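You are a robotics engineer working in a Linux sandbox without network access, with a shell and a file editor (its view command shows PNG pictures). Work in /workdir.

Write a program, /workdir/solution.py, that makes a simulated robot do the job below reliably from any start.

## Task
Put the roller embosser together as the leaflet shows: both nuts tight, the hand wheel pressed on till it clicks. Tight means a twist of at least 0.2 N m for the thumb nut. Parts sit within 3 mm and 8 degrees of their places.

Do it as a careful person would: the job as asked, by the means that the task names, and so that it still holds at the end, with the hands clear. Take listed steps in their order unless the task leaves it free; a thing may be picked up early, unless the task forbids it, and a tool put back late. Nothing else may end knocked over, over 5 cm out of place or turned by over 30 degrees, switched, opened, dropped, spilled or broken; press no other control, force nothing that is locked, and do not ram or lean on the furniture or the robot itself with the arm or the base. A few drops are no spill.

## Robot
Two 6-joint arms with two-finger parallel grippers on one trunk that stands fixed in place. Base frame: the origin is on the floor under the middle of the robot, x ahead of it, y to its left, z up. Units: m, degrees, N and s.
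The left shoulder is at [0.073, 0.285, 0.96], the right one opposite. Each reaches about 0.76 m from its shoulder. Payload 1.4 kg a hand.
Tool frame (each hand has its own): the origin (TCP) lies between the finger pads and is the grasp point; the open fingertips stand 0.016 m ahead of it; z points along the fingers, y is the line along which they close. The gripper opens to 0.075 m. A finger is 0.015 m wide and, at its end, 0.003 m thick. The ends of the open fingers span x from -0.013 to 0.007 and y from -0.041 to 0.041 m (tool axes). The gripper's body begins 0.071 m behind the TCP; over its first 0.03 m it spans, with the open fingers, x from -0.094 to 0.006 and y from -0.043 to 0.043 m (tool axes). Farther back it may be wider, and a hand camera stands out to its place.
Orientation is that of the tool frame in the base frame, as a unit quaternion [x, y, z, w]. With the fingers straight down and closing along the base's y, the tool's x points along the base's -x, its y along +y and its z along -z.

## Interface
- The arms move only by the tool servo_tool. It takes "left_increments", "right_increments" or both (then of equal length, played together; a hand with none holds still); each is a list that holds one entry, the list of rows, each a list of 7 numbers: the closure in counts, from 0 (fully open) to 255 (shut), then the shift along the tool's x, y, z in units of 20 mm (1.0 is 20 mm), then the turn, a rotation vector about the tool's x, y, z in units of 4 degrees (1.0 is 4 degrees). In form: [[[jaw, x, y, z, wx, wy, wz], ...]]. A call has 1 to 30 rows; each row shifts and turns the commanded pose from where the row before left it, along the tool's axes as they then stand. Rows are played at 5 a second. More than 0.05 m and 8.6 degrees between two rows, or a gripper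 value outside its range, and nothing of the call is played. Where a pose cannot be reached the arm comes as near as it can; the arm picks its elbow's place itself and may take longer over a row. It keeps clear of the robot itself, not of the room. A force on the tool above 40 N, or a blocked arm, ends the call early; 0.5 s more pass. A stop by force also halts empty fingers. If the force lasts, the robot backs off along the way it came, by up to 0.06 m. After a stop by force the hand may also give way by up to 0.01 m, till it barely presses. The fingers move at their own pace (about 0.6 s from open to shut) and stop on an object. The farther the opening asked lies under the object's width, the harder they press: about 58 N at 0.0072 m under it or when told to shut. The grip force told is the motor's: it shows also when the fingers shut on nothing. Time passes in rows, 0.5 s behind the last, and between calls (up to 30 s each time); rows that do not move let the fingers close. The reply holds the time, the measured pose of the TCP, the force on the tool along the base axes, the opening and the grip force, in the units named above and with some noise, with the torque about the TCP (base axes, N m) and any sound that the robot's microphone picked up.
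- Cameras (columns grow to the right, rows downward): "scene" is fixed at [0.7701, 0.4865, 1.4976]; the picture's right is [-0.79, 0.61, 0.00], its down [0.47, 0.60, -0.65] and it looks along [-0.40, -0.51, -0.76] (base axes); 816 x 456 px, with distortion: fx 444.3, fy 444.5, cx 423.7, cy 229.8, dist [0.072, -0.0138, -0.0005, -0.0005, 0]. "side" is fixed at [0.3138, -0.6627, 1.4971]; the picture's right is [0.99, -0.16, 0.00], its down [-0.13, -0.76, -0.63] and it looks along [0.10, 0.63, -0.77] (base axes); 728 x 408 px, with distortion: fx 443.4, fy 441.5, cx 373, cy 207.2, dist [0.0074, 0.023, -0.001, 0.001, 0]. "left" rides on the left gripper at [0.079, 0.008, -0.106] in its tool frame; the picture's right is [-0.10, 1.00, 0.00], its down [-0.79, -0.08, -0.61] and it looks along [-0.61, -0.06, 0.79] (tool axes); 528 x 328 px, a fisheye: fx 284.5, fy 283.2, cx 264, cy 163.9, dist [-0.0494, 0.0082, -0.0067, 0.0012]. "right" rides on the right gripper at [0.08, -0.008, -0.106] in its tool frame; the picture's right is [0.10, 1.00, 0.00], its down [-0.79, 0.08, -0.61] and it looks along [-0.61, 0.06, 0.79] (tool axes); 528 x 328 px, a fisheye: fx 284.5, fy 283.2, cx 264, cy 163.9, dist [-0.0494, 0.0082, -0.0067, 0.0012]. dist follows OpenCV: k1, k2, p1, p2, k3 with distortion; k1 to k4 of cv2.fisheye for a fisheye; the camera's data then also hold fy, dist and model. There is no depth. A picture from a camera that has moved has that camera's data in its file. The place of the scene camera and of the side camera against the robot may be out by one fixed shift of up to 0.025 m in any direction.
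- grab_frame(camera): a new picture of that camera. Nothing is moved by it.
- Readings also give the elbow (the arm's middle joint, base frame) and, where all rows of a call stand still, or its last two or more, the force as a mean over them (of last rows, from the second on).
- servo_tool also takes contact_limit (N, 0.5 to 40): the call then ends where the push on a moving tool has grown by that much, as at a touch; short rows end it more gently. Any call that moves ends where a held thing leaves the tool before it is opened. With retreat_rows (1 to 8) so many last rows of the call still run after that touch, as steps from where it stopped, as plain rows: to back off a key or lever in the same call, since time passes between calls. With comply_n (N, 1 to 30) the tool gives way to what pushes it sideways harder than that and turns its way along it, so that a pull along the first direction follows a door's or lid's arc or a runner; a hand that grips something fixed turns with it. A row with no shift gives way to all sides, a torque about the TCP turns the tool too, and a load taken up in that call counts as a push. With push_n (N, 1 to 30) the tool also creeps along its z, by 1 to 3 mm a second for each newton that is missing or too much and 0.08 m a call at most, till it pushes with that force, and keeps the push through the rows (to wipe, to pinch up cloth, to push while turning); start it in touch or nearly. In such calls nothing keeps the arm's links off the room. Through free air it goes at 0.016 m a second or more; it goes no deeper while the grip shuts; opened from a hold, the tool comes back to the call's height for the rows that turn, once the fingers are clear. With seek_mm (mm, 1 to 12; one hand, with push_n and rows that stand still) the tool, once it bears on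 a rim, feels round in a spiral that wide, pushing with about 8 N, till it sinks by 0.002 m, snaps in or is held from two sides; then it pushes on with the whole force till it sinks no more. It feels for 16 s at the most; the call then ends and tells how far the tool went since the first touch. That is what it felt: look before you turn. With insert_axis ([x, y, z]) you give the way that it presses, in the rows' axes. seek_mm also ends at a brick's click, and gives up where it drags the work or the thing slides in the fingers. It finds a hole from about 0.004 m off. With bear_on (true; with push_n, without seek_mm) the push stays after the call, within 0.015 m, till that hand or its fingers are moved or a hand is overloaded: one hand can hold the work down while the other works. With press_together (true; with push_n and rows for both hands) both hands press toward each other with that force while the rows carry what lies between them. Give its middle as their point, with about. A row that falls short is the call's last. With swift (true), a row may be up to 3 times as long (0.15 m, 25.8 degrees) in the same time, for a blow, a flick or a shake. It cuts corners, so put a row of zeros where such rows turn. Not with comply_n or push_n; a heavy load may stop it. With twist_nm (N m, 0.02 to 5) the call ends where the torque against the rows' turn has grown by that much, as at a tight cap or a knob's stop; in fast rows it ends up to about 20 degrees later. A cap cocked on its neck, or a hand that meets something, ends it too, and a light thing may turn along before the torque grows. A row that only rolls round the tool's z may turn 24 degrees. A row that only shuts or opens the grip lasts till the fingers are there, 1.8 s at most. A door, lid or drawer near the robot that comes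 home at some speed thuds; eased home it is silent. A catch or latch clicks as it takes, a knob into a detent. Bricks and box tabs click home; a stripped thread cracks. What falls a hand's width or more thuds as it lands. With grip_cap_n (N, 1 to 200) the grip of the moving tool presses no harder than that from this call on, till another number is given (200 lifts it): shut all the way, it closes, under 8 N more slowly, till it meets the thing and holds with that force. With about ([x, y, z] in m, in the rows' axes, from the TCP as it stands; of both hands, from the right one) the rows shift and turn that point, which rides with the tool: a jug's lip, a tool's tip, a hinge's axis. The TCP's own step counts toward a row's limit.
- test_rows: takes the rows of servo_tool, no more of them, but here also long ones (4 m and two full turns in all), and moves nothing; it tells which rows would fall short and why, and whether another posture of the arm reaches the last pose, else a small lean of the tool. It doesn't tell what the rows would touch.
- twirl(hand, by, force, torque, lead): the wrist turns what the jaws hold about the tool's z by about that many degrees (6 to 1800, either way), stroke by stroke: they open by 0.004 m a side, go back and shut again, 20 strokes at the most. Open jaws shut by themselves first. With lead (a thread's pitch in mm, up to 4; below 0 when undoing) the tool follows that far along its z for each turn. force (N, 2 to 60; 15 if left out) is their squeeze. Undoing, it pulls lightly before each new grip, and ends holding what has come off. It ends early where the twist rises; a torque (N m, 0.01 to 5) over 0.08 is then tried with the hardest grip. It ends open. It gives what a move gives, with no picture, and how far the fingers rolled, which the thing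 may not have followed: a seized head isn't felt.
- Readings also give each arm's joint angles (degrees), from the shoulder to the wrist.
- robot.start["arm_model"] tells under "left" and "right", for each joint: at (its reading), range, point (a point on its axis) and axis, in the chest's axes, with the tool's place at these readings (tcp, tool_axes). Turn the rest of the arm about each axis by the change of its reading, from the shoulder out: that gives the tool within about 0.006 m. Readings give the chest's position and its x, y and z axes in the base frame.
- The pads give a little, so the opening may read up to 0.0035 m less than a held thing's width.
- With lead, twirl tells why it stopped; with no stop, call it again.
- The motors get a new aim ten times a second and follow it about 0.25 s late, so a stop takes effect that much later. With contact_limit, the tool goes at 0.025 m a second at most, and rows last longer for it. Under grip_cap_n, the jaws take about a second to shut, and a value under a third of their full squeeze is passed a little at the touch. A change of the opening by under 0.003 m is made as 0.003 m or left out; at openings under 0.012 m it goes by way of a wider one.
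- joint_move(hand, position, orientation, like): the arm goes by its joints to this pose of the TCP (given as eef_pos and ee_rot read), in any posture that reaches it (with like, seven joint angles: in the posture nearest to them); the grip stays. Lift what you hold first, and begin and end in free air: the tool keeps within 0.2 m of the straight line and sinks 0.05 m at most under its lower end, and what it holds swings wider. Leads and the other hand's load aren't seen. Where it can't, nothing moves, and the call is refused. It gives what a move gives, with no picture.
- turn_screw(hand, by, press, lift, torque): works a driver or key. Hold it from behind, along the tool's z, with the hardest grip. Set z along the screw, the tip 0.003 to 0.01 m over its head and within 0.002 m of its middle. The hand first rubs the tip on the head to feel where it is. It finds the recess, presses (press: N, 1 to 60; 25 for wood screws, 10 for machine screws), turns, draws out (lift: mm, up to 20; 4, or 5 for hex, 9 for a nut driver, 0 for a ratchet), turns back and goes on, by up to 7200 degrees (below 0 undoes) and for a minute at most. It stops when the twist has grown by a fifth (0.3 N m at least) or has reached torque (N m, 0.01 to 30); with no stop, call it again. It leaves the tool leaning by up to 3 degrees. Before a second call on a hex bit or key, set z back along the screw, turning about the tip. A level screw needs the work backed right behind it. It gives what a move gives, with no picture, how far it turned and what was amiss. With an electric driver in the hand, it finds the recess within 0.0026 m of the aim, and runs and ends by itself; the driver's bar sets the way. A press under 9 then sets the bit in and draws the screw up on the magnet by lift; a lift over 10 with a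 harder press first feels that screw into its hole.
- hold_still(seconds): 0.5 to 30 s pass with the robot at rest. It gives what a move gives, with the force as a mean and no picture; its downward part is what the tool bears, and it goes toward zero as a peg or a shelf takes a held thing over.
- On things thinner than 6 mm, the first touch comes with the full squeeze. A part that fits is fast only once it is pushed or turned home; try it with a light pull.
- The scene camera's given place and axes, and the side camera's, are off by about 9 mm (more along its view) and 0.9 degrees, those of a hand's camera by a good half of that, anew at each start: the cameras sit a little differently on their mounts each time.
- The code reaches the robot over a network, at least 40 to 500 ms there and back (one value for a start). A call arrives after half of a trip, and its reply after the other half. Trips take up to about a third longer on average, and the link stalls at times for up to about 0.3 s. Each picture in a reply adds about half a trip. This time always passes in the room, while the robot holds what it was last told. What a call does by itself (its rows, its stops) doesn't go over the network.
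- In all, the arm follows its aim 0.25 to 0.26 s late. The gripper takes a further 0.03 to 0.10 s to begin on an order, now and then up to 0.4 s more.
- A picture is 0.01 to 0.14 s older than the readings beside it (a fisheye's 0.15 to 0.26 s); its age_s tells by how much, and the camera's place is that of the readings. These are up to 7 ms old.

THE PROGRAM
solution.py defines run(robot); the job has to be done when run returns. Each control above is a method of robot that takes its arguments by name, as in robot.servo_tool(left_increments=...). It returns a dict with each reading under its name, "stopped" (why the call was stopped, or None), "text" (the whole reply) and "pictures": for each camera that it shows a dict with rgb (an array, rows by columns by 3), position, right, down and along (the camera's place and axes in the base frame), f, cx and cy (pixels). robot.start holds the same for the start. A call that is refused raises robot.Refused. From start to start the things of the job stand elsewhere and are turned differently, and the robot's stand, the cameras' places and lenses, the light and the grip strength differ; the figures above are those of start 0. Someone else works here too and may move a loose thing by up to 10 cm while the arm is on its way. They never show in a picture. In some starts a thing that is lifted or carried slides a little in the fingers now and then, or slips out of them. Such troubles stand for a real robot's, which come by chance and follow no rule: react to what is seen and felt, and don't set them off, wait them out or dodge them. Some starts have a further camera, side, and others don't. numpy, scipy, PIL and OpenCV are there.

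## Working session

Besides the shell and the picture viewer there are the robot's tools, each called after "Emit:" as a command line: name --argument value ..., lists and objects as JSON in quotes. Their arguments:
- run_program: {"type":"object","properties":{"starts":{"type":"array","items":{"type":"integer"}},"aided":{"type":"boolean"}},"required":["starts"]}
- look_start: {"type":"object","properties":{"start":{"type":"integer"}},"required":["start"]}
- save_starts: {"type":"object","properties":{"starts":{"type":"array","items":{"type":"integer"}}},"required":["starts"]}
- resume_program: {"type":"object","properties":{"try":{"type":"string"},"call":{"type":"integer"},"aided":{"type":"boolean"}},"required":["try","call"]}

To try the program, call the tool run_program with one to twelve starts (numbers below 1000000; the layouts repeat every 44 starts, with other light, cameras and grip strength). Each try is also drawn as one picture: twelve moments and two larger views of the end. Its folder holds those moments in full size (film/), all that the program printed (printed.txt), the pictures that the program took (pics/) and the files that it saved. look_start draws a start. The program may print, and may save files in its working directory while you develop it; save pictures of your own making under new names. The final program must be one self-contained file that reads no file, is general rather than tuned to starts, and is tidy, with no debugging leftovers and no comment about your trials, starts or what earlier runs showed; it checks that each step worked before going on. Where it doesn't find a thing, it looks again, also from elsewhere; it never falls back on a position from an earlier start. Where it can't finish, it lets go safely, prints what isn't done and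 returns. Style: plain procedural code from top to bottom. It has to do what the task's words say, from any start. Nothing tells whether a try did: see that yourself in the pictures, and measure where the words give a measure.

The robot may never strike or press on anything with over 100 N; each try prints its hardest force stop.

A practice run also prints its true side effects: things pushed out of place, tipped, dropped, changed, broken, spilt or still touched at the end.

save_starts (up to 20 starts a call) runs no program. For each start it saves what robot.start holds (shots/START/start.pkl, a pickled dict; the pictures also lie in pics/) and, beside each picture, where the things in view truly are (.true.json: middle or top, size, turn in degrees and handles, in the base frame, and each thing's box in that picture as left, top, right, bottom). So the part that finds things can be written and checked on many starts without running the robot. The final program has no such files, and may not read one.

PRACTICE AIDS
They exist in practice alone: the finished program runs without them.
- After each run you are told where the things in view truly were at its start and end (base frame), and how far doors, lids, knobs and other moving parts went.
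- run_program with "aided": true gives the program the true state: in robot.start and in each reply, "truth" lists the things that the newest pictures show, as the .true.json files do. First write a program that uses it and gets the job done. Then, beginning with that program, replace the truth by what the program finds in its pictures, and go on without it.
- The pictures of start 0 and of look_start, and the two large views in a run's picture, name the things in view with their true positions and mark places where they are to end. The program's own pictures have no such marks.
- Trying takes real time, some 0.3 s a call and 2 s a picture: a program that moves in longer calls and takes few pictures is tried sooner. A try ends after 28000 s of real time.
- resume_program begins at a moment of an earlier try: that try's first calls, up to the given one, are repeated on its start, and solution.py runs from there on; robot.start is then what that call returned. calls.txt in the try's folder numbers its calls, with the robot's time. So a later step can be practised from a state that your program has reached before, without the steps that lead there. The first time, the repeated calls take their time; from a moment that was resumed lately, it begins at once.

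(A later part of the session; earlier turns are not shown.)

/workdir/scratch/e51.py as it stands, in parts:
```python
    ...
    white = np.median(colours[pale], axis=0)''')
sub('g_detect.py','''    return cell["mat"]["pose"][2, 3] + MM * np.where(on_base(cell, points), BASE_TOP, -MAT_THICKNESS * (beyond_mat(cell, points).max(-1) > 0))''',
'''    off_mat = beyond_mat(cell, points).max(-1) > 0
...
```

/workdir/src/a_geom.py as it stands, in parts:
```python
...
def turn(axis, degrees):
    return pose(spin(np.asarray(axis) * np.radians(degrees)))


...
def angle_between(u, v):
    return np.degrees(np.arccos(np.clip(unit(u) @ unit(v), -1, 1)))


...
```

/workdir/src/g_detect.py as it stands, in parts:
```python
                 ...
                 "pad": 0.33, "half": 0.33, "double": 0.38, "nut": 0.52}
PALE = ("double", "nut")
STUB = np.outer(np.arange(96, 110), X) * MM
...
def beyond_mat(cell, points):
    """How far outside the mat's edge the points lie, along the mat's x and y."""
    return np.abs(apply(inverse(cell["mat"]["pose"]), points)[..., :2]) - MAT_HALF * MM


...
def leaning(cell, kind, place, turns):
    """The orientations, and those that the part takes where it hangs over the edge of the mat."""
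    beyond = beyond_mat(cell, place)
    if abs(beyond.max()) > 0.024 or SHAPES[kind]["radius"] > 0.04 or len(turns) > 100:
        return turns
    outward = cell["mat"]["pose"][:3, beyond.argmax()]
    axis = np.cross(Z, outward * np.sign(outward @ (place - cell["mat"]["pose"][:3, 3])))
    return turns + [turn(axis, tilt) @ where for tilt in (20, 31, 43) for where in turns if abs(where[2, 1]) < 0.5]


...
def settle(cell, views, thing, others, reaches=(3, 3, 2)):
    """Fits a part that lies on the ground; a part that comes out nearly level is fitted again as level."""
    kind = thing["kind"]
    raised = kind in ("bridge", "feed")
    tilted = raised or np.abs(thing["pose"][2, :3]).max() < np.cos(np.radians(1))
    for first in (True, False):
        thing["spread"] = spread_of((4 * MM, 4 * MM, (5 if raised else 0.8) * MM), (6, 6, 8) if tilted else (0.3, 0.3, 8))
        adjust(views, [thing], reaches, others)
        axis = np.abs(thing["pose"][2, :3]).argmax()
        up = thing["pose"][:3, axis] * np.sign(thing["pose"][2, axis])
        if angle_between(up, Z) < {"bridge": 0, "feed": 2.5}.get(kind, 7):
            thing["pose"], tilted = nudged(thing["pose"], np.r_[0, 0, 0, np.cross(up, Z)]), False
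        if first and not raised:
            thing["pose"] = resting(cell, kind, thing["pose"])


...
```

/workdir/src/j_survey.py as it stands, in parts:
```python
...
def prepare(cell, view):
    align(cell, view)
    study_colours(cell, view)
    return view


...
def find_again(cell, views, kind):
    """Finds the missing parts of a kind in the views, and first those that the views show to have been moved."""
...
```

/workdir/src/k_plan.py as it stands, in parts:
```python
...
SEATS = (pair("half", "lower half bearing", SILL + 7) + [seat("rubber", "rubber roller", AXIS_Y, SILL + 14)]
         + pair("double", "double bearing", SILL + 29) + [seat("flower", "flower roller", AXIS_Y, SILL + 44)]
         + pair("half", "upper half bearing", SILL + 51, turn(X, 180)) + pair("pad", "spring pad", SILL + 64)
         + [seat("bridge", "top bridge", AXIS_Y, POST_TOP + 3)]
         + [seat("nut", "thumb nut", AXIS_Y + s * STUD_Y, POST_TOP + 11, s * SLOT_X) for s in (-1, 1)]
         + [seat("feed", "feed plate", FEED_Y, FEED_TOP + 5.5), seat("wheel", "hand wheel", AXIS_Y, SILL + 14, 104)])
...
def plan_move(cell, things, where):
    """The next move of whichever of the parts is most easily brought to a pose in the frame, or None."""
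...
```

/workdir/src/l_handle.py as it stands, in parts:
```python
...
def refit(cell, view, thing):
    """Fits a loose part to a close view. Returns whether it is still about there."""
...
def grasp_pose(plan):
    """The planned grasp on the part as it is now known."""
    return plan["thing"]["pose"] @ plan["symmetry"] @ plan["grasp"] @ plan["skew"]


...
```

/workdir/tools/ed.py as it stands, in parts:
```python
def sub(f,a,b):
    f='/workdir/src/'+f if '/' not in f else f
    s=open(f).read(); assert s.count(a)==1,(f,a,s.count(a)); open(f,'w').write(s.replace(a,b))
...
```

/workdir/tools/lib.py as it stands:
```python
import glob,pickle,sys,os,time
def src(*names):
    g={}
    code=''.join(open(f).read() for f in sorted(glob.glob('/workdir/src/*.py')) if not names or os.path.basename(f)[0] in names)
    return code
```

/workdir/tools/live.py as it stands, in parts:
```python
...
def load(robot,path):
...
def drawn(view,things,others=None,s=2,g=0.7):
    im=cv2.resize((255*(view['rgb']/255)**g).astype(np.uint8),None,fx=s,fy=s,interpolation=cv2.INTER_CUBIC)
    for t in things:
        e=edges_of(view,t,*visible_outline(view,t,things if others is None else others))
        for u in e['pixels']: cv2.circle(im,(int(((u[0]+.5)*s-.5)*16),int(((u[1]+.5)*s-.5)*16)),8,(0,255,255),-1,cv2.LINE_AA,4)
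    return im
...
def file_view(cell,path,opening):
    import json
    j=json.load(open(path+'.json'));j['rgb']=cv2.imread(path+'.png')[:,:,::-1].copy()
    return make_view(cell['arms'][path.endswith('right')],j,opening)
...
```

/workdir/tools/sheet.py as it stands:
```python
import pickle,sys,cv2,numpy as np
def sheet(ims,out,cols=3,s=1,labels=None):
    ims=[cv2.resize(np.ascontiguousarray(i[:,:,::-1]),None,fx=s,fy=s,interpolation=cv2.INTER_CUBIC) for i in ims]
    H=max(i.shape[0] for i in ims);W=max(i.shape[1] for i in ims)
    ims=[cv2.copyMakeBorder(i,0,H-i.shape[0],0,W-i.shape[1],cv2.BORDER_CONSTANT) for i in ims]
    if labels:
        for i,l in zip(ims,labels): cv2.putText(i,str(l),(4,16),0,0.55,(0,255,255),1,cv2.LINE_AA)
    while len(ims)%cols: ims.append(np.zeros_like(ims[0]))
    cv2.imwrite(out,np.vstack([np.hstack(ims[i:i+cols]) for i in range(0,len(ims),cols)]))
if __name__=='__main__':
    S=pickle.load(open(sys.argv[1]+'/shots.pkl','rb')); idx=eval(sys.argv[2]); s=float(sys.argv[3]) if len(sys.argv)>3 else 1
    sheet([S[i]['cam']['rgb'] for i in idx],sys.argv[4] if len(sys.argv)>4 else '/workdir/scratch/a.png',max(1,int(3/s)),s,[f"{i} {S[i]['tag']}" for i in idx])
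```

```bash
cd /workdir && export OMP_NUM_THREADS=1 OPENBLAS_NUM_THREADS=1 && cat src/d_parts.py && sed -n 95,188p src/e_fit.py && ls runs/045_start924/*.pkl | head -60 && grep -n -i feed runs/045_start924/log.txt | head -40
```

```text
# ---------------------------------------------------------------- the parts of the kit and the gripper (mm)

AXIS_Y, SLOT_X, STUD_Y = 17.5, 80.0, 21.0
BASE_TOP, SILL, POST_TOP, STUD_TOP, PIN_TOP = 12.3, 24.0, 95.0, 111.4, 104.0
FEED_X, FEED_Y, FEED_TOP, FEED_PIN_TOP = 58.0, -34.5, 48.0, 56.5
BASE_HALF = np.array([94, 62.5]) * MM
ROLLERS, COLLAR = ("rubber", "flower"), 7 * MM
MAT_HALF, MAT_RIM, MAT_THICKNESS = np.array([150.0, 380.0]), 6.0, 9.0


def frame_shape():
    """The origin is under the middle of the base; x runs toward the hand wheel, y away from the feed plate."""
    boxes, rods = [(-94, 94, -62, 62.5, 0, BASE_TOP)], []
    for s in (-1, 1):
        boxes.append((s * 73.8, s * 86.2, AXIS_Y - 11.3, AXIS_Y + 11.3, BASE_TOP, SILL))
        boxes.append((s * 52, s * 64, FEED_Y - 11.8, FEED_Y + 11.8, BASE_TOP, FEED_TOP))
        rods.append((2, (s * FEED_X, FEED_Y, FEED_TOP), FEED_PIN_TOP - FEED_TOP, 1.9))
        for t in (-1, 1):
            boxes.append((s * 73.8, s * 86.2, AXIS_Y + t * 11.3, AXIS_Y + t * 30.1, BASE_TOP, POST_TOP))
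            top, radius = (STUD_TOP, 2.8) if s == t else (PIN_TOP, 2.2)
            rods.append((2, (s * SLOT_X, AXIS_Y + t * STUD_Y, POST_TOP), top - POST_TOP, radius))
    return make_shape(boxes, rods, step=2)


def slider_shape(height, upper_groove, lower_groove):
    boxes = [(-9.5, 9.5, -5.5, 5.5, lower_groove - height / 2, height / 2 - upper_groove)]
    for t in (-1, 1):
        boxes.append((-9.5, 9.5, t * 5.5, t * 11, -height / 2, height / 2))
        boxes += [(s * 6.5, s * 9.5, t * 11, t * 16, -height / 2, height / 2) for s in (-1, 1)]
    return make_shape(boxes)


def roller_shape(with_stub):
    rods = [(0, (-92, 0, 0), 189 if with_stub else 184, 4.9), (0, (-49.5, 0, 0), 99, 15),
            (0, (-70, 0, 0), 4.5, 7), (0, (65.5, 0, 0), 4.5, 7)]
    return make_shape([], rods + [(0, (97, 0, 0), 14, 3.8)] * with_stub, step=1.5)


SHAPES = {
    "frame": frame_shape(),
    "half": slider_shape(14, 5, 0),
    "double": slider_shape(30, 5, 5),
    "pad": slider_shape(12, 0, 0),
    "rubber": roller_shape(True),
    "flower": roller_shape(False),
    "bridge": make_shape([(-68, 68, -12, 12, -3, 3), (68, 92, -30, 30, -3, 3), (-68, -92, -30, 30, -3, 3)], [],
                         [(2, (s * SLOT_X, t * STUD_Y, z), 3.2) for s in (-1, 1) for t in (-1, 1) for z in (-3, 3)], 1.5),
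    "feed": make_shape([(-66, 66, -22, 22, -5.5, -1.5), (47, 50, -22, 22, -1.5, 5.5), (-47, -50, -22, 22, -1.5, 5.5)], [],
                       [(2, (s * FEED_X, 0, z), 2.7) for s in (-1, 1) for z in (-5.5, -1.5)], 1.5),
    "nut": make_shape([], [(2, (0, 0, -5), 10, 13)], [(2, (0, 0, z), 2.8) for z in (-5, 5)]),
    "wheel": make_shape([], [(0, (-7, 0, 0), 14, 24)], [(0, (x, 0, 0), 4) for x in (-7, 7)]),
    "mat": make_shape([np.r_[np.outer(MAT_HALF - MAT_RIM, (-1, 1)).ravel(), -0.6, 0]], step=5),
    "ground": make_shape([(-900, 900, -900, 900, -99, -MAT_THICKNESS), np.r_[np.outer(MAT_HALF, (-1, 1)).ravel(), -99, 0]], step=300),
    "rests": make_shape([(50, 112, y - 5, y + 5, 0, 8) for y in (180, 320)] + [(84, 128, y - 5, y + 5, 0, 8) for y in (-320, -220)]
                        + [(x - 3, x + 3, 215, 285, 0, 5) for x in (-111, -77, -32, 2)]
                        + [(x - 3, x + 3, -205, -175, 0, 8) for x in (6, 46)], step=3),
    "rim": make_shape([np.r_[np.outer(MAT_HALF, (-1, 1)).ravel(), -MAT_THICKNESS, -3.5]], step=15),
    "stand": make_shape([(-100, 163, -450, 450, 700, 863)], step=150),
    "leaflet": make_shape([(0, 310, -380, 320, -100, 0)], step=15),
}
# The leaflet's easel stands somewhere behind this slope.
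LEAFLET_ON_MAT = shift(168 * MM, 0, -MAT_THICKNESS * MM) @ turn(Y, -63)
COUNTS = {"frame": 1, "bridge": 1, "rubber": 1, "flower": 1, "feed": 1, "wheel": 1, "pad": 2, "half": 4, "double": 2, "nut": 2}

# Cross sections of a finger: z, the x of its back edge, its thickness. Its front lies at x = 6.
FINGER = np.array([(16, -4.7, 2.6), (8, -13.2, 4.2), (-12, -29.8, 8.0), (-26, -45, 14.0), (-42, -94, 20.7), (-57, -94, 23)])
FINGER_CORNERS = [np.array([(x, y, z) for z, back, thickness in pair for x in (6, back) for y in (0, thickness)]) * MM
                  for pair in (FINGER[[0, 1, 2]], FINGER[[2, 3]], FINGER[[3, 4, 5]])]
FINGER_PIECES = [hull_planes(corners) for corners in FINGER_CORNERS]
GRIPPER_BODY = make_shape([(-96, 8, -48, 48, -100, -56), (-74, -14, -30, 30, -200, -100),
                           (-14, 70, -12, 12, -114, -100), (66, 98, -22, 22, -124, -92)], step=20)


def finger_ridges():
    """Points along the four long edges of a finger and across its tip."""
    z = np.r_[16:-12:-2, -12:-58:-3]
    back, thickness = [np.interp(-z, -FINGER[:, 0], FINGER[:, k]) for k in (1, 2)]
    ridges = [np.c_[x, y, z] for x in (np.full(len(z), 6), back) for y in (np.zeros(len(z)), thickness)]
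    return np.vstack(ridges + [[(x, y, 16) for x in (-2, 0.6, 3.3) for y in (0, 2.6)]]) * MM


FINGER_RIDGES = finger_ridges()


def gripper_shape(opening):
    """Convex pieces and edge points of the gripper in the tool's frame."""
    moved = [planes - np.outer(planes[:, 1], (0, 0, 0, opening / 2)) for planes in FINGER_PIECES]
    points = FINGER_RIDGES + opening / 2 * Y
    return {"pieces": moved + [planes * (1, -1, 1, 1) for planes in moved] + GRIPPER_BODY["pieces"],
            "points": np.vstack([points, points * (1, -1, 1), GRIPPER_BODY["points"], GRIPPER_BODY["corners"]])}


def finger_edges(opening):
    """Points and tangents on the outline that the fingers show to their own camera."""
    outer = np.array([(6, 0, 16), (6, 2.6, 16), (6, 8.0, -12), (6, 19.8, -40)])
    inner = np.array([(-4.7, 0, 16), (-13.2, 0, 8), (-26.5, 0.4, -8), (-36, 0.9, -20)])
    points, tangents = [], []
    for ridge in (outer, inner) if opening > 0.03 else (outer,):
        for a, b in zip(ridge[:-1], ridge[1:]):
            places = spaced(0, np.linalg.norm(b - a), 0.8)
            points.append((a + places[:, None] * unit(b - a)) * MM + opening / 2 * Y)
            tangents.append(np.tile(unit(b - a), (len(places), 1)))
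    points, tangents = np.vstack(points), np.vstack(tangents)
    return np.vstack([points, points * (1, -1, 1)]), np.vstack([tangents, tangents * (1, -1, 1)])
                    add(columns, slopes[:, :len(columns)], weights, offsets)
            thing["seen"], thing["support"] = lengths, borne / lengths
        for i, view in enumerate(() if cameras is None else views):
            expected, columns, slopes = expected_camera(view), first_camera + 6 * i + np.arange(6), np.eye(6)
            for k, arm in enumerate(learn):
                if arm is view["arm"]:
                    columns = np.r_[columns, first_arm + 14 * k + np.arange(14)]
                    slopes = np.c_[slopes, np.transpose([gap(expected, expected_camera(view, step)) for step in np.eye(14) * 1e-4]) * -1e4]
            add(columns, slopes, np.linalg.inv(cameras), gap(view["camera"], expected))
        for k, arm in enumerate(learn):
            add(first_arm + 14 * k + np.arange(14), np.eye(14), arm["error weights"], errors[k] - arm["error"])
        spreads = np.linalg.inv(matrix)
        step = spreads @ pull
        for j, thing in enumerate(things):
            thing["pose"] = nudged(thing["pose"], step[6 * j:6 * j + 6])
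        for i, view in enumerate(views):
            view["camera"] = nudged(view["camera"], step[first_camera + 6 * i:][:6])
        for k, arm in enumerate(learn):
            own = slice(first_arm + 14 * k, first_arm + 14 * k + 14)
            arm["error"], arm["fit weights"] = arm["error"] + step[own], np.linalg.inv(spreads[own, own])


def agreement(field, pixels, normals):
    """How well a line field bears out edges at these pixels (-1 to 1)."""
    found = sample(field, pixels)
    return found[..., 0] * (normals[..., 0] ** 2 - normals[..., 1] ** 2) + found[..., 1] * 2 * normals[..., 0] * normals[..., 1]


def find_mount(arm, views):
    """Finds where the camera sits on its hand from the fingers' outline. Returns the share of it that fits."""
    def edges_in(view, mount):
        return drawn_edges(view, inverse(mount), *finger_edges(view["opening"]), 0.8 * MM)

    mount = arm["given mount"]
    moves = np.stack(np.meshgrid(*[np.arange(-14, 14.1, 1.5) * MM] * 3), -1).reshape(-1, 3)
    scores = -np.linalg.norm(moves, axis=1)
    for view in views:
        edges = {key: values[::4] for key, values in edges_in(view, mount).items()}
        pixels = project(view["lens"], (edges["points"] - (moves @ mount[:3, :3])[:, None]).reshape(-1, 3))
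        scores = scores + agreement(line_field(view, 1.5), pixels.reshape(len(moves), -1, 2), edges["normals"]).mean(1)
    mount = shift(*moves[np.argmax(scores)]) @ mount
    for reach in (5, 4, 3, 3, 2, 2):
        matrix = np.linalg.inv(spread_of(6 * MM, 0.4))
        pull, support = matrix @ gap(mount, arm["given mount"]), []
        for view in views:
            edges = edges_in(view, mount)
            offsets, weights, agrees = edge_terms(view, edges, reach)
            slopes = -np.c_[edges["slope"] @ mount[:3, :3].T, np.cross(edges["points"], edges["slope"]) @ mount[:3, :3].T]
            matrix, pull = matrix + slopes.T * weights @ slopes / len(views), pull + slopes.T @ (weights * offsets) / len(views)
            support.append(agrees.mean())
        mount = nudged(mount, np.linalg.solve(matrix, pull))
    arm["mount"] = mount
    return max(support)


def thinned(edges, count):
    """So many of the edge points, evenly spread along the edges."""
    total = np.cumsum(edges["length"])
    chosen = np.searchsorted(total, spaced(0, total[-1], total[-1] / count))
    return {key: values[chosen] for key, values in edges.items()}


def search_step(shown, pivot, spread, count=700):
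    """The small step of things that best brings their edges onto the lines of the views. Shown holds views with edges."""
    rng, root, groups = np.random.default_rng(0), np.linalg.cholesky(spread), []
    for view, edges in shown:
        if edges["length"].sum() > 40:
            edges = thinned(edges, 120)
            drift = edges["drift"] @ view["camera"][:3, :3].T
            drift = np.dstack([drift, np.cross((apply(view["camera"], edges["points"]) - pivot)[:, None], drift)])
            groups.append((line_field(view, 2.0), edges, (drift @ root).reshape(-1, 6)))
    tries = np.vstack([np.zeros(6), rng.normal(size=(2 * count, 6))])
    for shrink in (0.5, 0.3, 0.18, 0.1, 0):
        scores = -0.004 * (tries ** 2).sum(1)
        for field, edges, drift in groups:
            pixels = edges["pixels"] + (tries @ drift.T).reshape(len(tries), -1, 2)
            scores += agreement(field, pixels, edges["normals"]).mean(1) / len(groups)
        best = tries[np.argsort(-scores)[:15]]
        tries = np.vstack([best, best[rng.integers(15, size=count // 2)] + shrink * rng.normal(size=(count // 2, 6))])
    return root @ best[0]


def search_camera(view, things, others, spread):
    """Roughly aligns a view's camera with things whose places are known. The spread is that of the tool."""
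    pivot = (view["camera"] @ inverse(view["arm"]["mount"]))[:3, 3]
    parts = [edges_of(view, thing, *visible_outline(view, thing, others)) for thing in things]
    edges = {key: np.concatenate([part[key] for part in parts]) for key in parts[0]}
    view["camera"] = nudged(view["camera"], -search_step([(view, edges)], pivot, spread), pivot)


def search_thing(views, thing, others):
    """Roughly aligns a thing with the views, within its spread."""
    shown = [(view, edges_of(view, thing, *visible_outline(view, thing, others))) for view in views]
    thing["pose"] = nudged(thing["pose"], search_step(shown, thing["pose"][:3, 3], thing["spread"]))
runs/045_start924/nut434.pkl
runs/045_start924/nut502.pkl
runs/045_start924/placed.pkl
runs/045_start924/room1607.pkl
runs/045_start924/room1659.pkl
runs/045_start924/room921.pkl
runs/045_start924/s0.pkl
runs/045_start924/s1.pkl
runs/045_start924/s10.pkl
runs/045_start924/s11.pkl
runs/045_start924/s12.pkl
runs/045_start924/s2.pkl
runs/045_start924/s3.pkl
runs/045_start924/s4.pkl
runs/045_start924/s5.pkl
runs/045_start924/s6.pkl
runs/045_start924/s7.pkl
runs/045_start924/s8.pkl
runs/045_start924/s9.pkl
runs/045_start924/search1011.pkl
runs/045_start924/search1083.pkl
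runs/045_start924/search1157.pkl
runs/045_start924/search1197.pkl
runs/045_start924/search1237.pkl
runs/045_start924/search1277.pkl
runs/045_start924/search1349.pkl
runs/045_start924/search1423.pkl
runs/045_start924/search1497.pkl
runs/045_start924/search1569.pkl
runs/045_start924/search1607.pkl
runs/045_start924/search362.pkl
runs/045_start924/search478.pkl
runs/045_start924/search551.pkl
runs/045_start924/search625.pkl
runs/045_start924/search65.pkl
runs/045_start924/search699.pkl
runs/045_start924/search801.pkl
runs/045_start924/search883.pkl
runs/045_start924/search937.pkl
runs/045_start924/surveyed.pkl
302:[366] FORGET feed [ 598.03 -275.31  760.8 ]
470:[548] ==== SEAT 13 feed plate t=984
471:[548] PLAN feed t=984 cpu 1.0 right cost 99 moves 2 rise 0.0 open 9 w 3 skew 0
473:[551] FORGET feed [ 618.18 -290.22  754.49]
474:[551] SEARCH feed [ 0.62 -0.29  0.75] t=992
476:[625] SEARCHED feed 0 t=1116 [(array([ 619., -273.,  754.]), 0)] true [(array([ 621., -269.,  761.]), 18)]
477:[625] PLAN feed t=1116 cpu 2.0 None
478:[625] FORGET feed [ 618.69 -272.89  754.45]
479:[625] SEARCH feed [ 0.62 -0.27  0.75] t=1116
481:[697] SEARCHED feed 0 t=1242 [(array([ 619., -274.,  754.]), 0)] true [(array([ 621., -269.,  761.]), 18)]
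482:[697] PLAN feed t=1242 cpu 0.8 right cost 80 moves 2 rise 0.0 open 17 w 3 skew 0
484:[699] FORGET feed [ 629.11 -271.86  755.73]
485:[699] SEARCH feed [ 0.63 -0.27  0.75] t=1246
487:[801] SEARCHED feed 1 t=1420 [(array([349.,  47., 853.]), 0)] true [(array([ 621., -269.,  761.]), 18)]
488:[801] SEARCH feed None t=1420
490:[883] SEARCHED feed 0 t=1559 [(array([ 620., -275.,  753.]), 0)] true [(array([ 621., -269.,  761.]), 18)]
491:[883] PLAN feed t=1559 cpu 1.8 None
492:[883] FORGET feed [ 619.65 -274.65  753.39]
493:[883] SEARCH feed [ 0.62 -0.27  0.75] t=1559
495:[921] SEARCHED feed 0 t=1625 [(array([ 620., -273.,  754.]), 0)] true [(array([ 621., -269.,  761.]), 18)]
496:[921] PLAN feed t=1625 cpu 1.7 None
503:[937] PLAN feed t=1652 cpu 2.0 None
504:[937] FORGET feed [ 619.94 -273.21  753.56]
505:[937] SEARCH feed [ 0.62 -0.27  0.75] t=1652
507:[1009] SEARCHED feed 0 t=1774 [(array([ 621., -274.,  753.]), 0)] true [(array([ 621., -269.,  761.]), 18)]
508:[1009] PLAN feed t=1774 cpu 0.7 right cost 81 moves 2 rise 0.0 open 17 w 3 skew 0
510:[1011] FORGET feed [ 621.8  -274.64  754.11]
511:[1011] SEARCH feed [ 0.62 -0.27  0.75] t=1778
513:[1083] SEARCHED feed 0 t=1896 [(array([ 621., -273.,  754.]), 0)] true [(array([ 621., -269.,  761.]), 18)]
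514:[1083] PLAN feed t=1896 cpu 2.1 None
515:[1083] FORGET feed [ 620.89 -273.32  753.85]
516:[1083] SEARCH feed [ 0.62 -0.27  0.75] t=1896
518:[1155] SEARCHED feed 0 t=2022 [(array([ 621., -274.,  753.]), 0)] true [(array([ 621., -269.,  761.]), 18)]
519:[1155] PLAN feed t=2022 cpu 0.9 right cost 81 moves 2 rise 0.0 open 17 w 3 skew 0
521:[1157] FORGET feed [ 632.62 -271.71  757.16]
522:[1157] SEARCH feed [ 0.63 -0.27  0.75] t=2026
524:[1195] SEARCHED feed 0 t=2089 [(array([ 627., -273.,  756.]), 4)] true [(array([ 621., -269.,  761.]), 18)]
525:[1195] PLAN feed t=2089 cpu 0.9 right cost 86 moves 2 rise 0.5 open 17 w 3 skew 0
527:[1197] FORGET feed [ 631.29 -268.4   760.53]
528:[1197] SEARCH feed [ 0.63 -0.27  0.75] t=2093
```

```bash
cd /workdir && export OMP_NUM_THREADS=1 OPENBLAS_NUM_THREADS=1 && cp -r src scratch/src_bak11 && cat tools/ed.py | head -30 && python - <<'E'
import sys; sys.path[:0]=['tools']
from ed import *
sub('g_detect.py','''    """The orientations, and those that the part takes where it hangs over the edge of the mat."""
    beyond = beyond_mat(cell, place)
''','''    """The orientations, and those that the part takes where it hangs over the edge of the mat or off its rests."""
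    if kind in PLATES:
        return turns + [where @ turn(X, roll) for roll in (-18, 18) for where in turns]
    beyond = beyond_mat(cell, place)
''')
sub('g_detect.py','''PALE = ("double", "nut")''','''PALE, PLATES = ("double", "nut"), ("bridge", "feed")''')
sub('g_detect.py','''raised = kind in ("bridge", "feed")''','''raised = kind in PLATES''')
E
time python scratch/s2.py 045_start924 search551 feed .621 -.269 .761 604 660
```

```text
def sub(f,a,b):
    f='/workdir/src/'+f if '/' not in f else f
    s=open(f).read(); assert s.count(a)==1,(f,a,s.count(a)); open(f,'w').write(s.replace(a,b))
def redef(f,name,new):
    """replace the top-level function `name`"""
    import re
    f='/workdir/src/'+f if '/' not in f else f
    s=open(f).read(); m=re.search(r'^def '+name+r'\(.*?(?=\n\n\n|\Z)',s,re.S|re.M); assert m,name
    end='\n' if m.end()==len(s) else ''
    open(f,'w').write(s[:m.start()]+new.strip('\n')+end+s[m.end():])
missing 1 mirages [[0.379, -0.283, 0.754], [0.365, -0.277, 0.754], [0.638, 0.219, 0.751], [0.64, 0.216, 0.751], [0.625, -0.291, 0.753], [0.618, -0.29, 0.754]]
[ 618. -273.  747.] off 5 at [ 621.52 -273.48  759.94] tilt 18 sup 0.70 dist 0.35 bare 0.06 col 0.80 seen 2325 ok True
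[ 614. -301.  747.] off 33 at [ 614.17 -293.05  769.59] tilt 20 sup 0.43 dist 0.15 bare 0.18 col 0.54 seen 2456 ok True
[ 615. -245.  747.] off 25 at [ 619.93 -254.26  761.31] tilt 18 sup 0.32 dist 0.06 bare 0.15 col 0.50 seen 2257 ok False
[ 614. -329.  747.] off 61 at [ 619.2  -320.89  763.21] tilt 19 sup 0.30 dist 0.08 bare 0.34 col 0.23 seen 2519 ok False
[ 615. -217.  747.] off 52 at [ 625.77 -220.19  750.25] tilt 16 sup 0.20 dist 0.04 bare 0.32 col 0.11 seen 1874 ok False
[ 642. -313.  747.] off 49 at [ 634.49 -304.63  749.64] tilt 18 sup 0.09 dist -0.02 bare 0.30 col 0.18 seen 2230 ok False
[ 643. -253.  747.] off 27 at [ 635.02 -251.19  748.99] tilt 18 sup 0.11 dist -0.02 bare 0.28 col 0.27 seen 2026 ok False
[ 591. -261.  747.] off 31 at [ 599.33 -259.45  766.35] tilt 18 sup 0.09 dist -0.01 bare 0.35 col -0.08 seen 2376 ok False
AT TRUTH [ 122.54 -263.68   14.03] at [ 621.52 -273.48  759.94] tilt 18 sup 0.70 dist 0.35 bare 0.06 col 0.81 seen 2329 ok True ['637_right', '633_right', '635_right']
overlaps []
real	0m11.332s
user	0m10.941s
sys	0m0.404s
```

```bash
cd /workdir && cat tools/live.py | head -120; cat scratch/r1.py
```

```text
# helpers for test programs that run on the robot
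import sys; sys.path[:0]=['/workdir/tools']
from lib import *
exec(compile(src(),'SRC','exec'))
from sheet import sheet
np.set_printoptions(suppress=True,precision=2,linewidth=200)
U=np.array([1000]*3+[57.3]*3)
NAME={'embosser frame':'frame','half bearing':'half','double bearing':'double','spring pad':'pad','rubber roller':'rubber','flower roller':'flower','top bridge':'bridge','feed plate':'feed','thumb nut':'nut','hand wheel':'wheel'}
G={'calls':0,'truth':None,'log':None}
def log(*a):
    if G['log'] is None: G['log']=open('log.txt','w')
    print(f"[{G['calls']}]",*a,file=G['log'],flush=True)
class Proxy:
    def __init__(s,r): s.r=r;s.start=r.start;s.Refused=r.Refused;G.update(calls=0,log=None,moves=None,truth=r.start.get('truth'))
    def __getattr__(s,n):
        def call(**k):
            G['calls']+=1;r=getattr(s.r,n)(**k);G['last']=r
            if r.get('truth'): G['truth']=r['truth']
            if n=='servo_tool':
                for l in r['text'].split('\n'):
                    if not l.startswith(('time_s','left_','right_','left ','right ','chest','stopped','stops so far')) and l.strip(): log('NOTE',l[:200])
            if r.get('stopped'): log('STOPPED',n,r['stopped'])
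            for l in r['text'].split('\n'):
                if n!='servo_tool' and any(w in l.lower() for w in('sound','heard','click','thud','crack')): log('HEARD',l[:200])
            return r
        return call
def state(cell,arm,tag=''):
    r=cell['reply'];h=arm['hand']
    log(tag,'lag',gap(arm['aim'],arm['read'])*U,'F',r.get(h+'_mean force',r[h+'_wrist_force']),'T',r[h+'_wrist_torque'],'w',arm['opening'],r['stopped'] or '')
def save(cell,name):
    c={k:v for k,v in cell.items() if k not in('robot','reply','grasps','blank view','rim')}
    sh=[(t,t.pop('shape')) for t in cell['things']+[cell[k] for k in('mat','ground','rests','leaflet')]]
    pickle.dump((c,G['calls']),open(f'{name}.pkl','wb'))
    for t,s in sh: t['shape']=s
    log('SAVED',name)
def load(robot,path):
    c,n=pickle.load(open(path,'rb'))
    c['rim']=make_thing('rim',c['mat']['pose']);c.setdefault('mirages',[])
    for t in c['things']+[c[k] for k in('mat','ground','rests','leaflet')]: t['shape']=SHAPES[t['kind']]
    c.update(robot=robot,grasps={});c.setdefault('clicked',False)
    for t in c['things']:
        if t['kind'] in('flower','wheel') and not t['seat'] and t['pose'][1,0]>0: t['pose']=t['pose']@turn(Z,180)
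    st=pickle.load(open('/workdir/shots/0/start.pkl','rb'))['pictures']['left'];c['blank view']={'rgb':st['rgb'],'lens':st}
    for t in c['things']: t.setdefault('unsure',False);t.setdefault('misses',0)
    for a in c['arms']: a.setdefault('shunned',[])
    if robot: G['calls']=n;take_in(c,robot.start)
    return c
def drawn(view,things,others=None,s=2,g=0.7):
    im=cv2.resize((255*(view['rgb']/255)**g).astype(np.uint8),None,fx=s,fy=s,interpolation=cv2.INTER_CUBIC)
    for t in things:
        e=edges_of(view,t,*visible_outline(view,t,things if others is None else others))
        for u in e['pixels']: cv2.circle(im,(int(((u[0]+.5)*s-.5)*16),int(((u[1]+.5)*s-.5)*16)),8,(0,255,255),-1,cv2.LINE_AA,4)
    return im
def shot(cell,view,name,things=None):
    cv2.imwrite(f"{G['calls']:03d}_{name}.jpg",drawn(view,things or cell['things'],cell['things'])[:,:,::-1])
def raw(v): return dict(hand=v['arm']['hand'],rgb=v['rgb'],lens=v['lens'],read=v['read'],camera=v['camera'],opening=v['opening'],mount=v['arm']['mount'])
def true_in_frame(kind,near=None):
    T=G['truth'];F=[t for t in T if t['name']=='embosser frame']
    if F: G['F']=shift(*F[0]['centre'])@turn(Z,F[0]['yaw'])@shift(z=-.056)
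    return [(apply(inverse(G['F']),t['centre']).round(4)*1000,t['tilt'],t['yaw'],[round(z*1000-749) for z in t['foot_top_z']]) for t in T if NAME.get(t['name'])==kind and np.linalg.norm(apply(inverse(G['F']),t['centre'])[:2])<.125]
def file_view(cell,path,opening):
    import json
    j=json.load(open(path+'.json'));j['rgb']=cv2.imread(path+'.png')[:,:,::-1].copy()
    return make_view(cell['arms'][path.endswith('right')],j,opening)
def crop(view,things,others=None,r=55,s=4):
    u=project(view['lens'],apply(inverse(view['camera']),things[0]['pose'][:3,3][None]))[0]
    return cv2.getRectSubPix(drawn(view,things,others,s),(2*r*s,2*r*s),(float(u[0]*s),float(u[1]*s)))
def brief(r): return ' | '.join(l for l in r['text'].split('\n') if not l.startswith(('left_','right_','left ','right ','chest')))
exec(compile(open('/workdir/tools/hooks.py').read(),'HOOKS','exec'))
# replays recorded surveys (first pictures of runs) and lists every fit with whether it is true. usage: r1.py OUT RUNDIR...
import sys,glob,os; sys.path[:0]=['/workdir/tools']
import live
from live import *
live.log=lambda *a:None;L=live.__dict__
def replay(d):
    c=load(None,d+'/surveyed.pkl');T=pickle.load(open(sorted(glob.glob(d+'/*.view'))[0],'rb'))['truth']
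    fs=[f[:-4] for f in sorted(glob.glob(d+'/pics/*.png')) if f.endswith(('left.png','right.png'))][:14]
    cell={'arms':c['arms'],'things':[],'mirages':[],'mat':None,'grasps':{}}
    for a in cell['arms']: a.update(error=usual_error(a),beyond=np.zeros(6),held=None);a['error weights']=first_error_weights(a)
    views=[file_view(cell,f,.075 if '000_' in f else .0145) for f in fs];rows=[]
    def fit(cell,views,images,kind,*a,f=L['fit_at']):
        t=f(cell,views,images,kind,*a)
        if t: rows.append(t)
        return t
    old,L['fit_at']=L['fit_at'],fit
    try: L['study_views'](cell,views)
    finally: L['fit_at']=old
    out=[]
    for t in rows:
        p=apply(t['pose'],{'frame':(0,0,.056),'rubber':(.0095,0,0)}.get(t['kind'],(0,0,0)))
        e=min([np.linalg.norm(p-u['centre']) for u in T if NAME.get(u['name'])==t['kind']]+[9])
        out.append(dict(run=d[5:],kind=t['kind'],err=e,taken=among(t,cell['things']),at=(p*1000).round(),**{k:float(t[k]) for k in('distinct','colour','bare')},**t['first']))
    return out,[k for k in COUNTS if missing(cell,k)]
f0=L['appraise']
def appraise_(v,t,o): f0(v,t,o);t['first']=dict(seen=t['seen'],support=t['support'])
L['appraise']=appraise_
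R=[]
for d in sys.argv[2:]:
    t=time.process_time();r,m=replay(d);R+=r
    bad=[(x['kind'],x['at'].tolist()) for x in r if x['taken'] and x['err']>.016]
    if m or bad: print(d,'missing',m,'false',bad,flush=True)
pickle.dump(R,open(sys.argv[1],'wb'))
```

```bash
cd /workdir && export OMP_NUM_THREADS=1 OPENBLAS_NUM_THREADS=1 && cat > scratch/f1.py <<'E'
import sys,glob,os; sys.path[:0]=['/workdir/tools']
import live
from live import *
live.log=lambda *a:print(*a)
run='045_start924'
cell=load(None,f'runs/{run}/search551.pkl');views=[]
for f in sorted(glob.glob(f'runs/{run}/pics/*.png')):
    n=os.path.basename(f)[:-4]
    if n.endswith(('left','right')) and 604<=int(n.split('_')[0])<=612: views.append(prepare(cell,file_view(cell,f[:-4],.014)));print(n)
find_again(cell,views,'feed')
t=[t for t in cell['things'] if t['kind']=='feed'][0]
print('found',t['pose'][:3,3]*1000,angle_between(t['pose'][:3,2],Z))
cell['reply']={'time_s':0}
p=plan_move.__wrapped__(cell,[t],cell['frame']['pose']@SEATS[13]['pose']) if hasattr(plan_move,'__wrapped__') else plan_move(cell,[t],cell['frame']['pose']@SEATS[13]['pose'])
print(p and {k:p[k] for k in('cost','final','width','opening')}, p and grasp_pose(p))
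P=t['pose'].copy()
for n in ('602_right','754_right'):
    for start in (P,):
        t['pose']=start.copy();t['unsure']=False
        v=file_view(cell,f'runs/{run}/pics/{n}',.04);r=refit(cell,v,t);print(n,r,t['pose'][:3,3]*1000,angle_between(t['pose'][:3,2],Z))
E
python scratch/f1.py 2>&1 | tail -20; cat tools/hooks.py | head -80
```

```text
604_right
606_right
609_left
611_left
found [ 619.79 -274.14  760.31] 17.94821144221136
PLAN feed t=0 cpu 0.8 right cost 84 moves 2 rise 2.0 open 17 w 3 skew 0
{'cost': np.float32(83.94179), 'final': False, 'width': np.float64(0.003), 'opening': np.float64(0.017)} [[-0.93  0.    0.38  0.6 ]
 [ 0.    1.   -0.01 -0.32]
 [-0.38 -0.01 -0.93  0.78]
 [ 0.    0.    0.    1.  ]]
hover False 0.25 [-1.18  2.95  0.67 -0.23  3.26 -0.25] match 0.60 beyond [ 1.01  0.52  2.05  0.45 -0.25 -0.12]
602_right False [ 618.61 -271.18  760.98] 21.211393055528884
hover True 0.74 [ 0.4   0.04 -2.03 -0.07 -0.07 -0.69] match 0.72 beyond [-7.54 -3.3  -6.67 -0.2   1.18 -0.33]
754_right True [ 620.19 -274.1   758.28] 17.874665916384085
# wraps the program's functions with logging; exec'd in live's namespace
import time as _t, traceback as _tb
def wrap(name):
    def deco(f):
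        inner=globals()[name]
        globals()[name]=lambda *a,**k: f(inner,*a,**k)
    return deco
def now(cell): return 't=%.0f'%cell['reply']['time_s']
def keep(cell,view,name):
    things=[{k:v for k,v in t.items() if k!='shape'} for t in cell['things']]
    arm=view['arm'];held=[i for i,t in enumerate(cell['things']) if t is arm['held']]
    a={k:v for k,v in arm.items() if k!='held'}
    pickle.dump(dict(view=raw(view),arm=a,held=held,things=things,mat=cell['mat']['pose'],truth=G['truth']),open(f"{G['calls']:03d}_{name}.view",'wb'))
def true_near(kind,place,r=25):
    try: return [(p-place[:3,3]*1000,a) for p,a,*b in true_in_frame(kind) if np.linalg.norm(p[:2]-place[:2,3]*1000)<r and abs(p[2]-place[2,3]*1000-35)<45]
    except Exception: return None
@wrap('adjust')
def _(f,views,things,*a,**k):
    f(views,things,*a,**k);G['adj']=(G.get('adj',[])+[things])[-2:]
@wrap('appraise')
def _(f,views,thing,others): f(views,thing,others);G['appraised']=thing
@wrap('fit_camera')
def _(f,view,*a):
    c=f(view,*a);view['match']=sum(t['seen']*t['support'] for t in c)/sum(t['seen'] for t in c);return c
@wrap('cheapest_way')
def _(f,*a):
    r=f(*a);G['nmoves']=len(r[1]);return r
@wrap('first_move')
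def _(f,*a):
    r=f(*a)
    if r: r['moves']=G['nmoves']
    return r
@wrap('survey')
def _(f,cell):
    f(cell);log('SURVEY',now(cell),' '.join('%s%.0f'%(t['kind'][:3],100*t['support']) for t in cell['things']),'missing',[k for k in COUNTS if missing(cell,k)]);save(cell,'surveyed')
@wrap('search')
def _(f,cell,kind,near=None):
    log('SEARCH',kind,near,now(cell));save(cell,'search%d'%G['calls']) if 'frame' in cell else 0;f(cell,kind,near);log('SEARCHED',kind,missing(cell,kind),now(cell),[((t['pose'][:3,3]*1000).round(),round(angle_between(t['pose'][:3,2],Z))) for t in cell['things'][-1:]],'true',[x for x in truly(kind) if near is None or np.linalg.norm(x[0][:2]-near[:2]*1000)<150])
@wrap('bring_frame')
def _(f,cell):
    f(cell);log('FRAME AT',cell['frame']['pose'][:3,3]*1000,heading(cell['frame']['pose'][:3,0]),now(cell));save(cell,'placed')
@wrap('drag')
def _(f,cell,plan):
    log('DRAG',plan['arm']['hand'],len(plan['path']),plan['width'],gap(cell['frame']['pose'],plan['path'][-1])*U);G['loud']=1;f(cell,plan);G['loud']=0;log('dragged, short by',gap(cell['frame']['pose'],plan['path'][-1])*U)
@wrap('fit_frame')
def _(f,cell,view,doubt):
    b=cell['frame']['pose'];r=f(cell,view,doubt);log('fit_frame',r,gap(b,cell['frame']['pose'])*U);shot(cell,view,'frame');return r
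DROP={}
def fake_slip(cell,arm,readings):
    """practice only: lets the held part fall after G['drop_in'] rows"""
    rows=[s for a,b in zip([arm['aim']]+readings,readings) for s in line(a,b,.24,8.4)];n=G['drop_in']
    if n>=len(rows): G['drop_in']-=len(rows);return
    G['drop_in']=None;rows=(rows+rows[-1:])[:n+2];r=rows_through(arm,rows)
    for row in r[n:]: row[0]=float(255*(1-(arm['width']+.014)/.075))
    take_in(cell,cell['robot'].servo_tool(**{arm['hand']+'_increments':[r]}));arm['aim']=rows[-1]
    log('DROPPED',arm['held']['kind'],'at',arm['held']['pose'][:3,3]*1000);G['dropped']=arm['held']['kind'];arm['held']=None
    raise Slip()
def truly(kind): return [((np.array(t['centre'])*1000).round(),t['tilt']) for t in G['truth'] or [] if NAME.get(t['name'])==kind]
@wrap('play')
def _(f,cell,paths,**k):
    if G.get('drop_in') is not None and paths[0][0]['held']: fake_slip(cell,*paths[0])
    try: r=f(cell,paths,**k)
    except Slip: state(cell,paths[0][0],'SLIP');raise
    if G.get('loud') or not r: state(cell,paths[0][0],'      ')
    return r
@wrap('plan_move')
def _(f,cell,things,where):
    t=_t.process_time();p=f(cell,things,where)
    log('PLAN',things[0]['kind'],now(cell),'cpu %.1f'%(_t.process_time()-t),p and '%s cost %.0f moves %d rise %.1f open %.0f w %.0f skew %.0f'%(p['arm']['hand'],p['cost'],p['moves'],p['release']['rise']*1000,p['opening']*1000,p['width']*1000,apart(p['skew'],np.eye(4))[1]));return p
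@wrap('lay_aside')
def _(f,cell,thing,avoid): log('ASIDE',thing['kind']);f(cell,thing,avoid)
@wrap('refit')
def _(f,cell,view,thing):
    b=thing['pose'];r=f(cell,view,thing);log('hover',r,'%.2f'%G['appraised']['support'],gap(b,thing['pose'])*U,'match %.2f'%view['match'],'beyond',view['arm']['beyond']*U);shot(cell,view,'hover_'+thing['kind']);keep(cell,view,'hover_'+thing['kind']);return r
@wrap('take')
def _(f,cell,plan):
    if G.get('may_drop') and np.random.random()<DROP.get(plan['thing']['kind'],0): G['drop_in']=int(np.random.randint(1,11));G['may_drop']=0
    r=f(cell,plan);a=plan['arm'];log('take',r,'w %.1f'%(a['opening']*1000),r and gap(inverse(plan['grasp']),a['in hand'])*U);return r
@wrap('set_down')
def _(f,cell,*a): log('SET DOWN');f(cell,*a)
```

```bash
cd /workdir && export OMP_NUM_THREADS=1 OPENBLAS_NUM_THREADS=1 && cat >> scratch/f1.py <<'E'
out=[]
for n in ('602_right','754_right'):
    t['pose']=P.copy();t['unsure']=False
    v=file_view(cell,f'runs/{run}/pics/{n}',.04);cell['arms'][1]['beyond']=np.zeros(6);r=refit(cell,v,t);out.append(drawn(v,cell['things'],None,2))
cv2.imwrite('scratch/v.png',np.vstack(out)[:,:,::-1])
E
python scratch/f1.py 2>&1 | tail -3; rm -f 0*_hover_*.jpg 0*_hover_*.view; grep -n "hover" runs/045_start924/log.txt | sed -n '1,200p' | awk -F']' '{print}' | tail -14 | cut -c1-200
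```

```text
754_right True [ 620.19 -274.1   758.28] 17.874665916384085
hover False 0.25 [-1.18  2.95  0.67 -0.23  3.26 -0.25] match 0.60 beyond [ 1.01  0.52  2.05  0.45 -0.25 -0.12]
hover True 0.74 [ 0.4   0.04 -2.03 -0.07 -0.07 -0.69] match 0.72 beyond [-7.54 -3.3  -6.67 -0.2   1.18 -0.33]
314:[396] hover True 0.87 [-2.05  0.56  2.92 -0.15  0.23 -0.15] match 0.82 beyond [-0.3  -0.74 -0.3  -0.04  0.02 -0.13]
334:[417] hover True 0.70 [ 0.44  0.05 -0.02  0.    0.   -1.13] match 0.62 beyond [-1.45 -0.87 -2.31 -0.19  0.43 -0.01]
393:[472] hover True 0.65 [3.31 0.34 0.49 0.   0.01 0.1 ] match 0.57 beyond [-3.06  1.03 -2.3  -0.33  0.39  0.51]
401:[484] hover True 0.69 [ 1.87 -0.32  0.85 -0.    0.   -1.45] match 0.59 beyond [-2.89 -1.03 -2.   -0.38  0.34  0.19]
472:[551] hover False 0.19 [-6.66  0.6   1.58  0.56  1.94  0.03] match 0.60 beyond [ 1.01  0.52  2.05  0.45 -0.25 -0.12]
483:[699] hover False 0.21 [ 9.8   1.72  2.22  0.97  3.55 -0.99] match 0.72 beyond [-6.59 -1.59 -6.41 -0.51  0.88 -0.28]
500:[923] hover True 0.65 [ 1.01  0.47  0.92 -0.06 -0.1   0.97] match 0.58 beyond [-4.34 -0.95 -2.21 -0.44  0.48  0.32]
509:[1011] hover False 0.26 [ 0.81 -0.96  0.81  0.    0.    1.35] match 0.77 beyond [-5.47 -2.59 -6.31 -0.69  1.3  -0.07]
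520:[1157] hover False 0.17 [11.21  1.97  4.06 -0.    0.    2.17] match 0.50 beyond [ 2.21  1.02  1.93  0.53 -0.31 -0.06]
526:[1197] hover False 0.28 [ 4.72  4.23  4.72  0.85 -3.45 -0.76] match 0.66 beyond [ 0.83  0.66  1.08  0.33 -0.16 -0.06]
532:[1237] hover False 0.17 [ 4.42  4.76  1.82  2.63 -2.11 -1.37] match 0.68 beyond [ 1.07  0.72  1.35  0.4  -0.22 -0.12]
538:[1277] hover False 0.28 [12.15  0.71  1.33  1.47 -4.09  2.25] match 0.64 beyond [ 1.75  0.6   1.98  0.53 -0.34 -0.25]
549:[1423] hover False 0.26 [-0.45 -0.45 -0.15  0.   -0.    0.87] match 0.79 beyond [-5.24 -2.41 -6.18 -0.67  1.25 -0.05]
555:[1497] hover False 0.31 [ 9.92 -0.03  1.4   0.45  3.08 -0.  ] match 0.77 beyond [-5.22 -2.55 -6.09 -0.68  1.25 -0.07]
```

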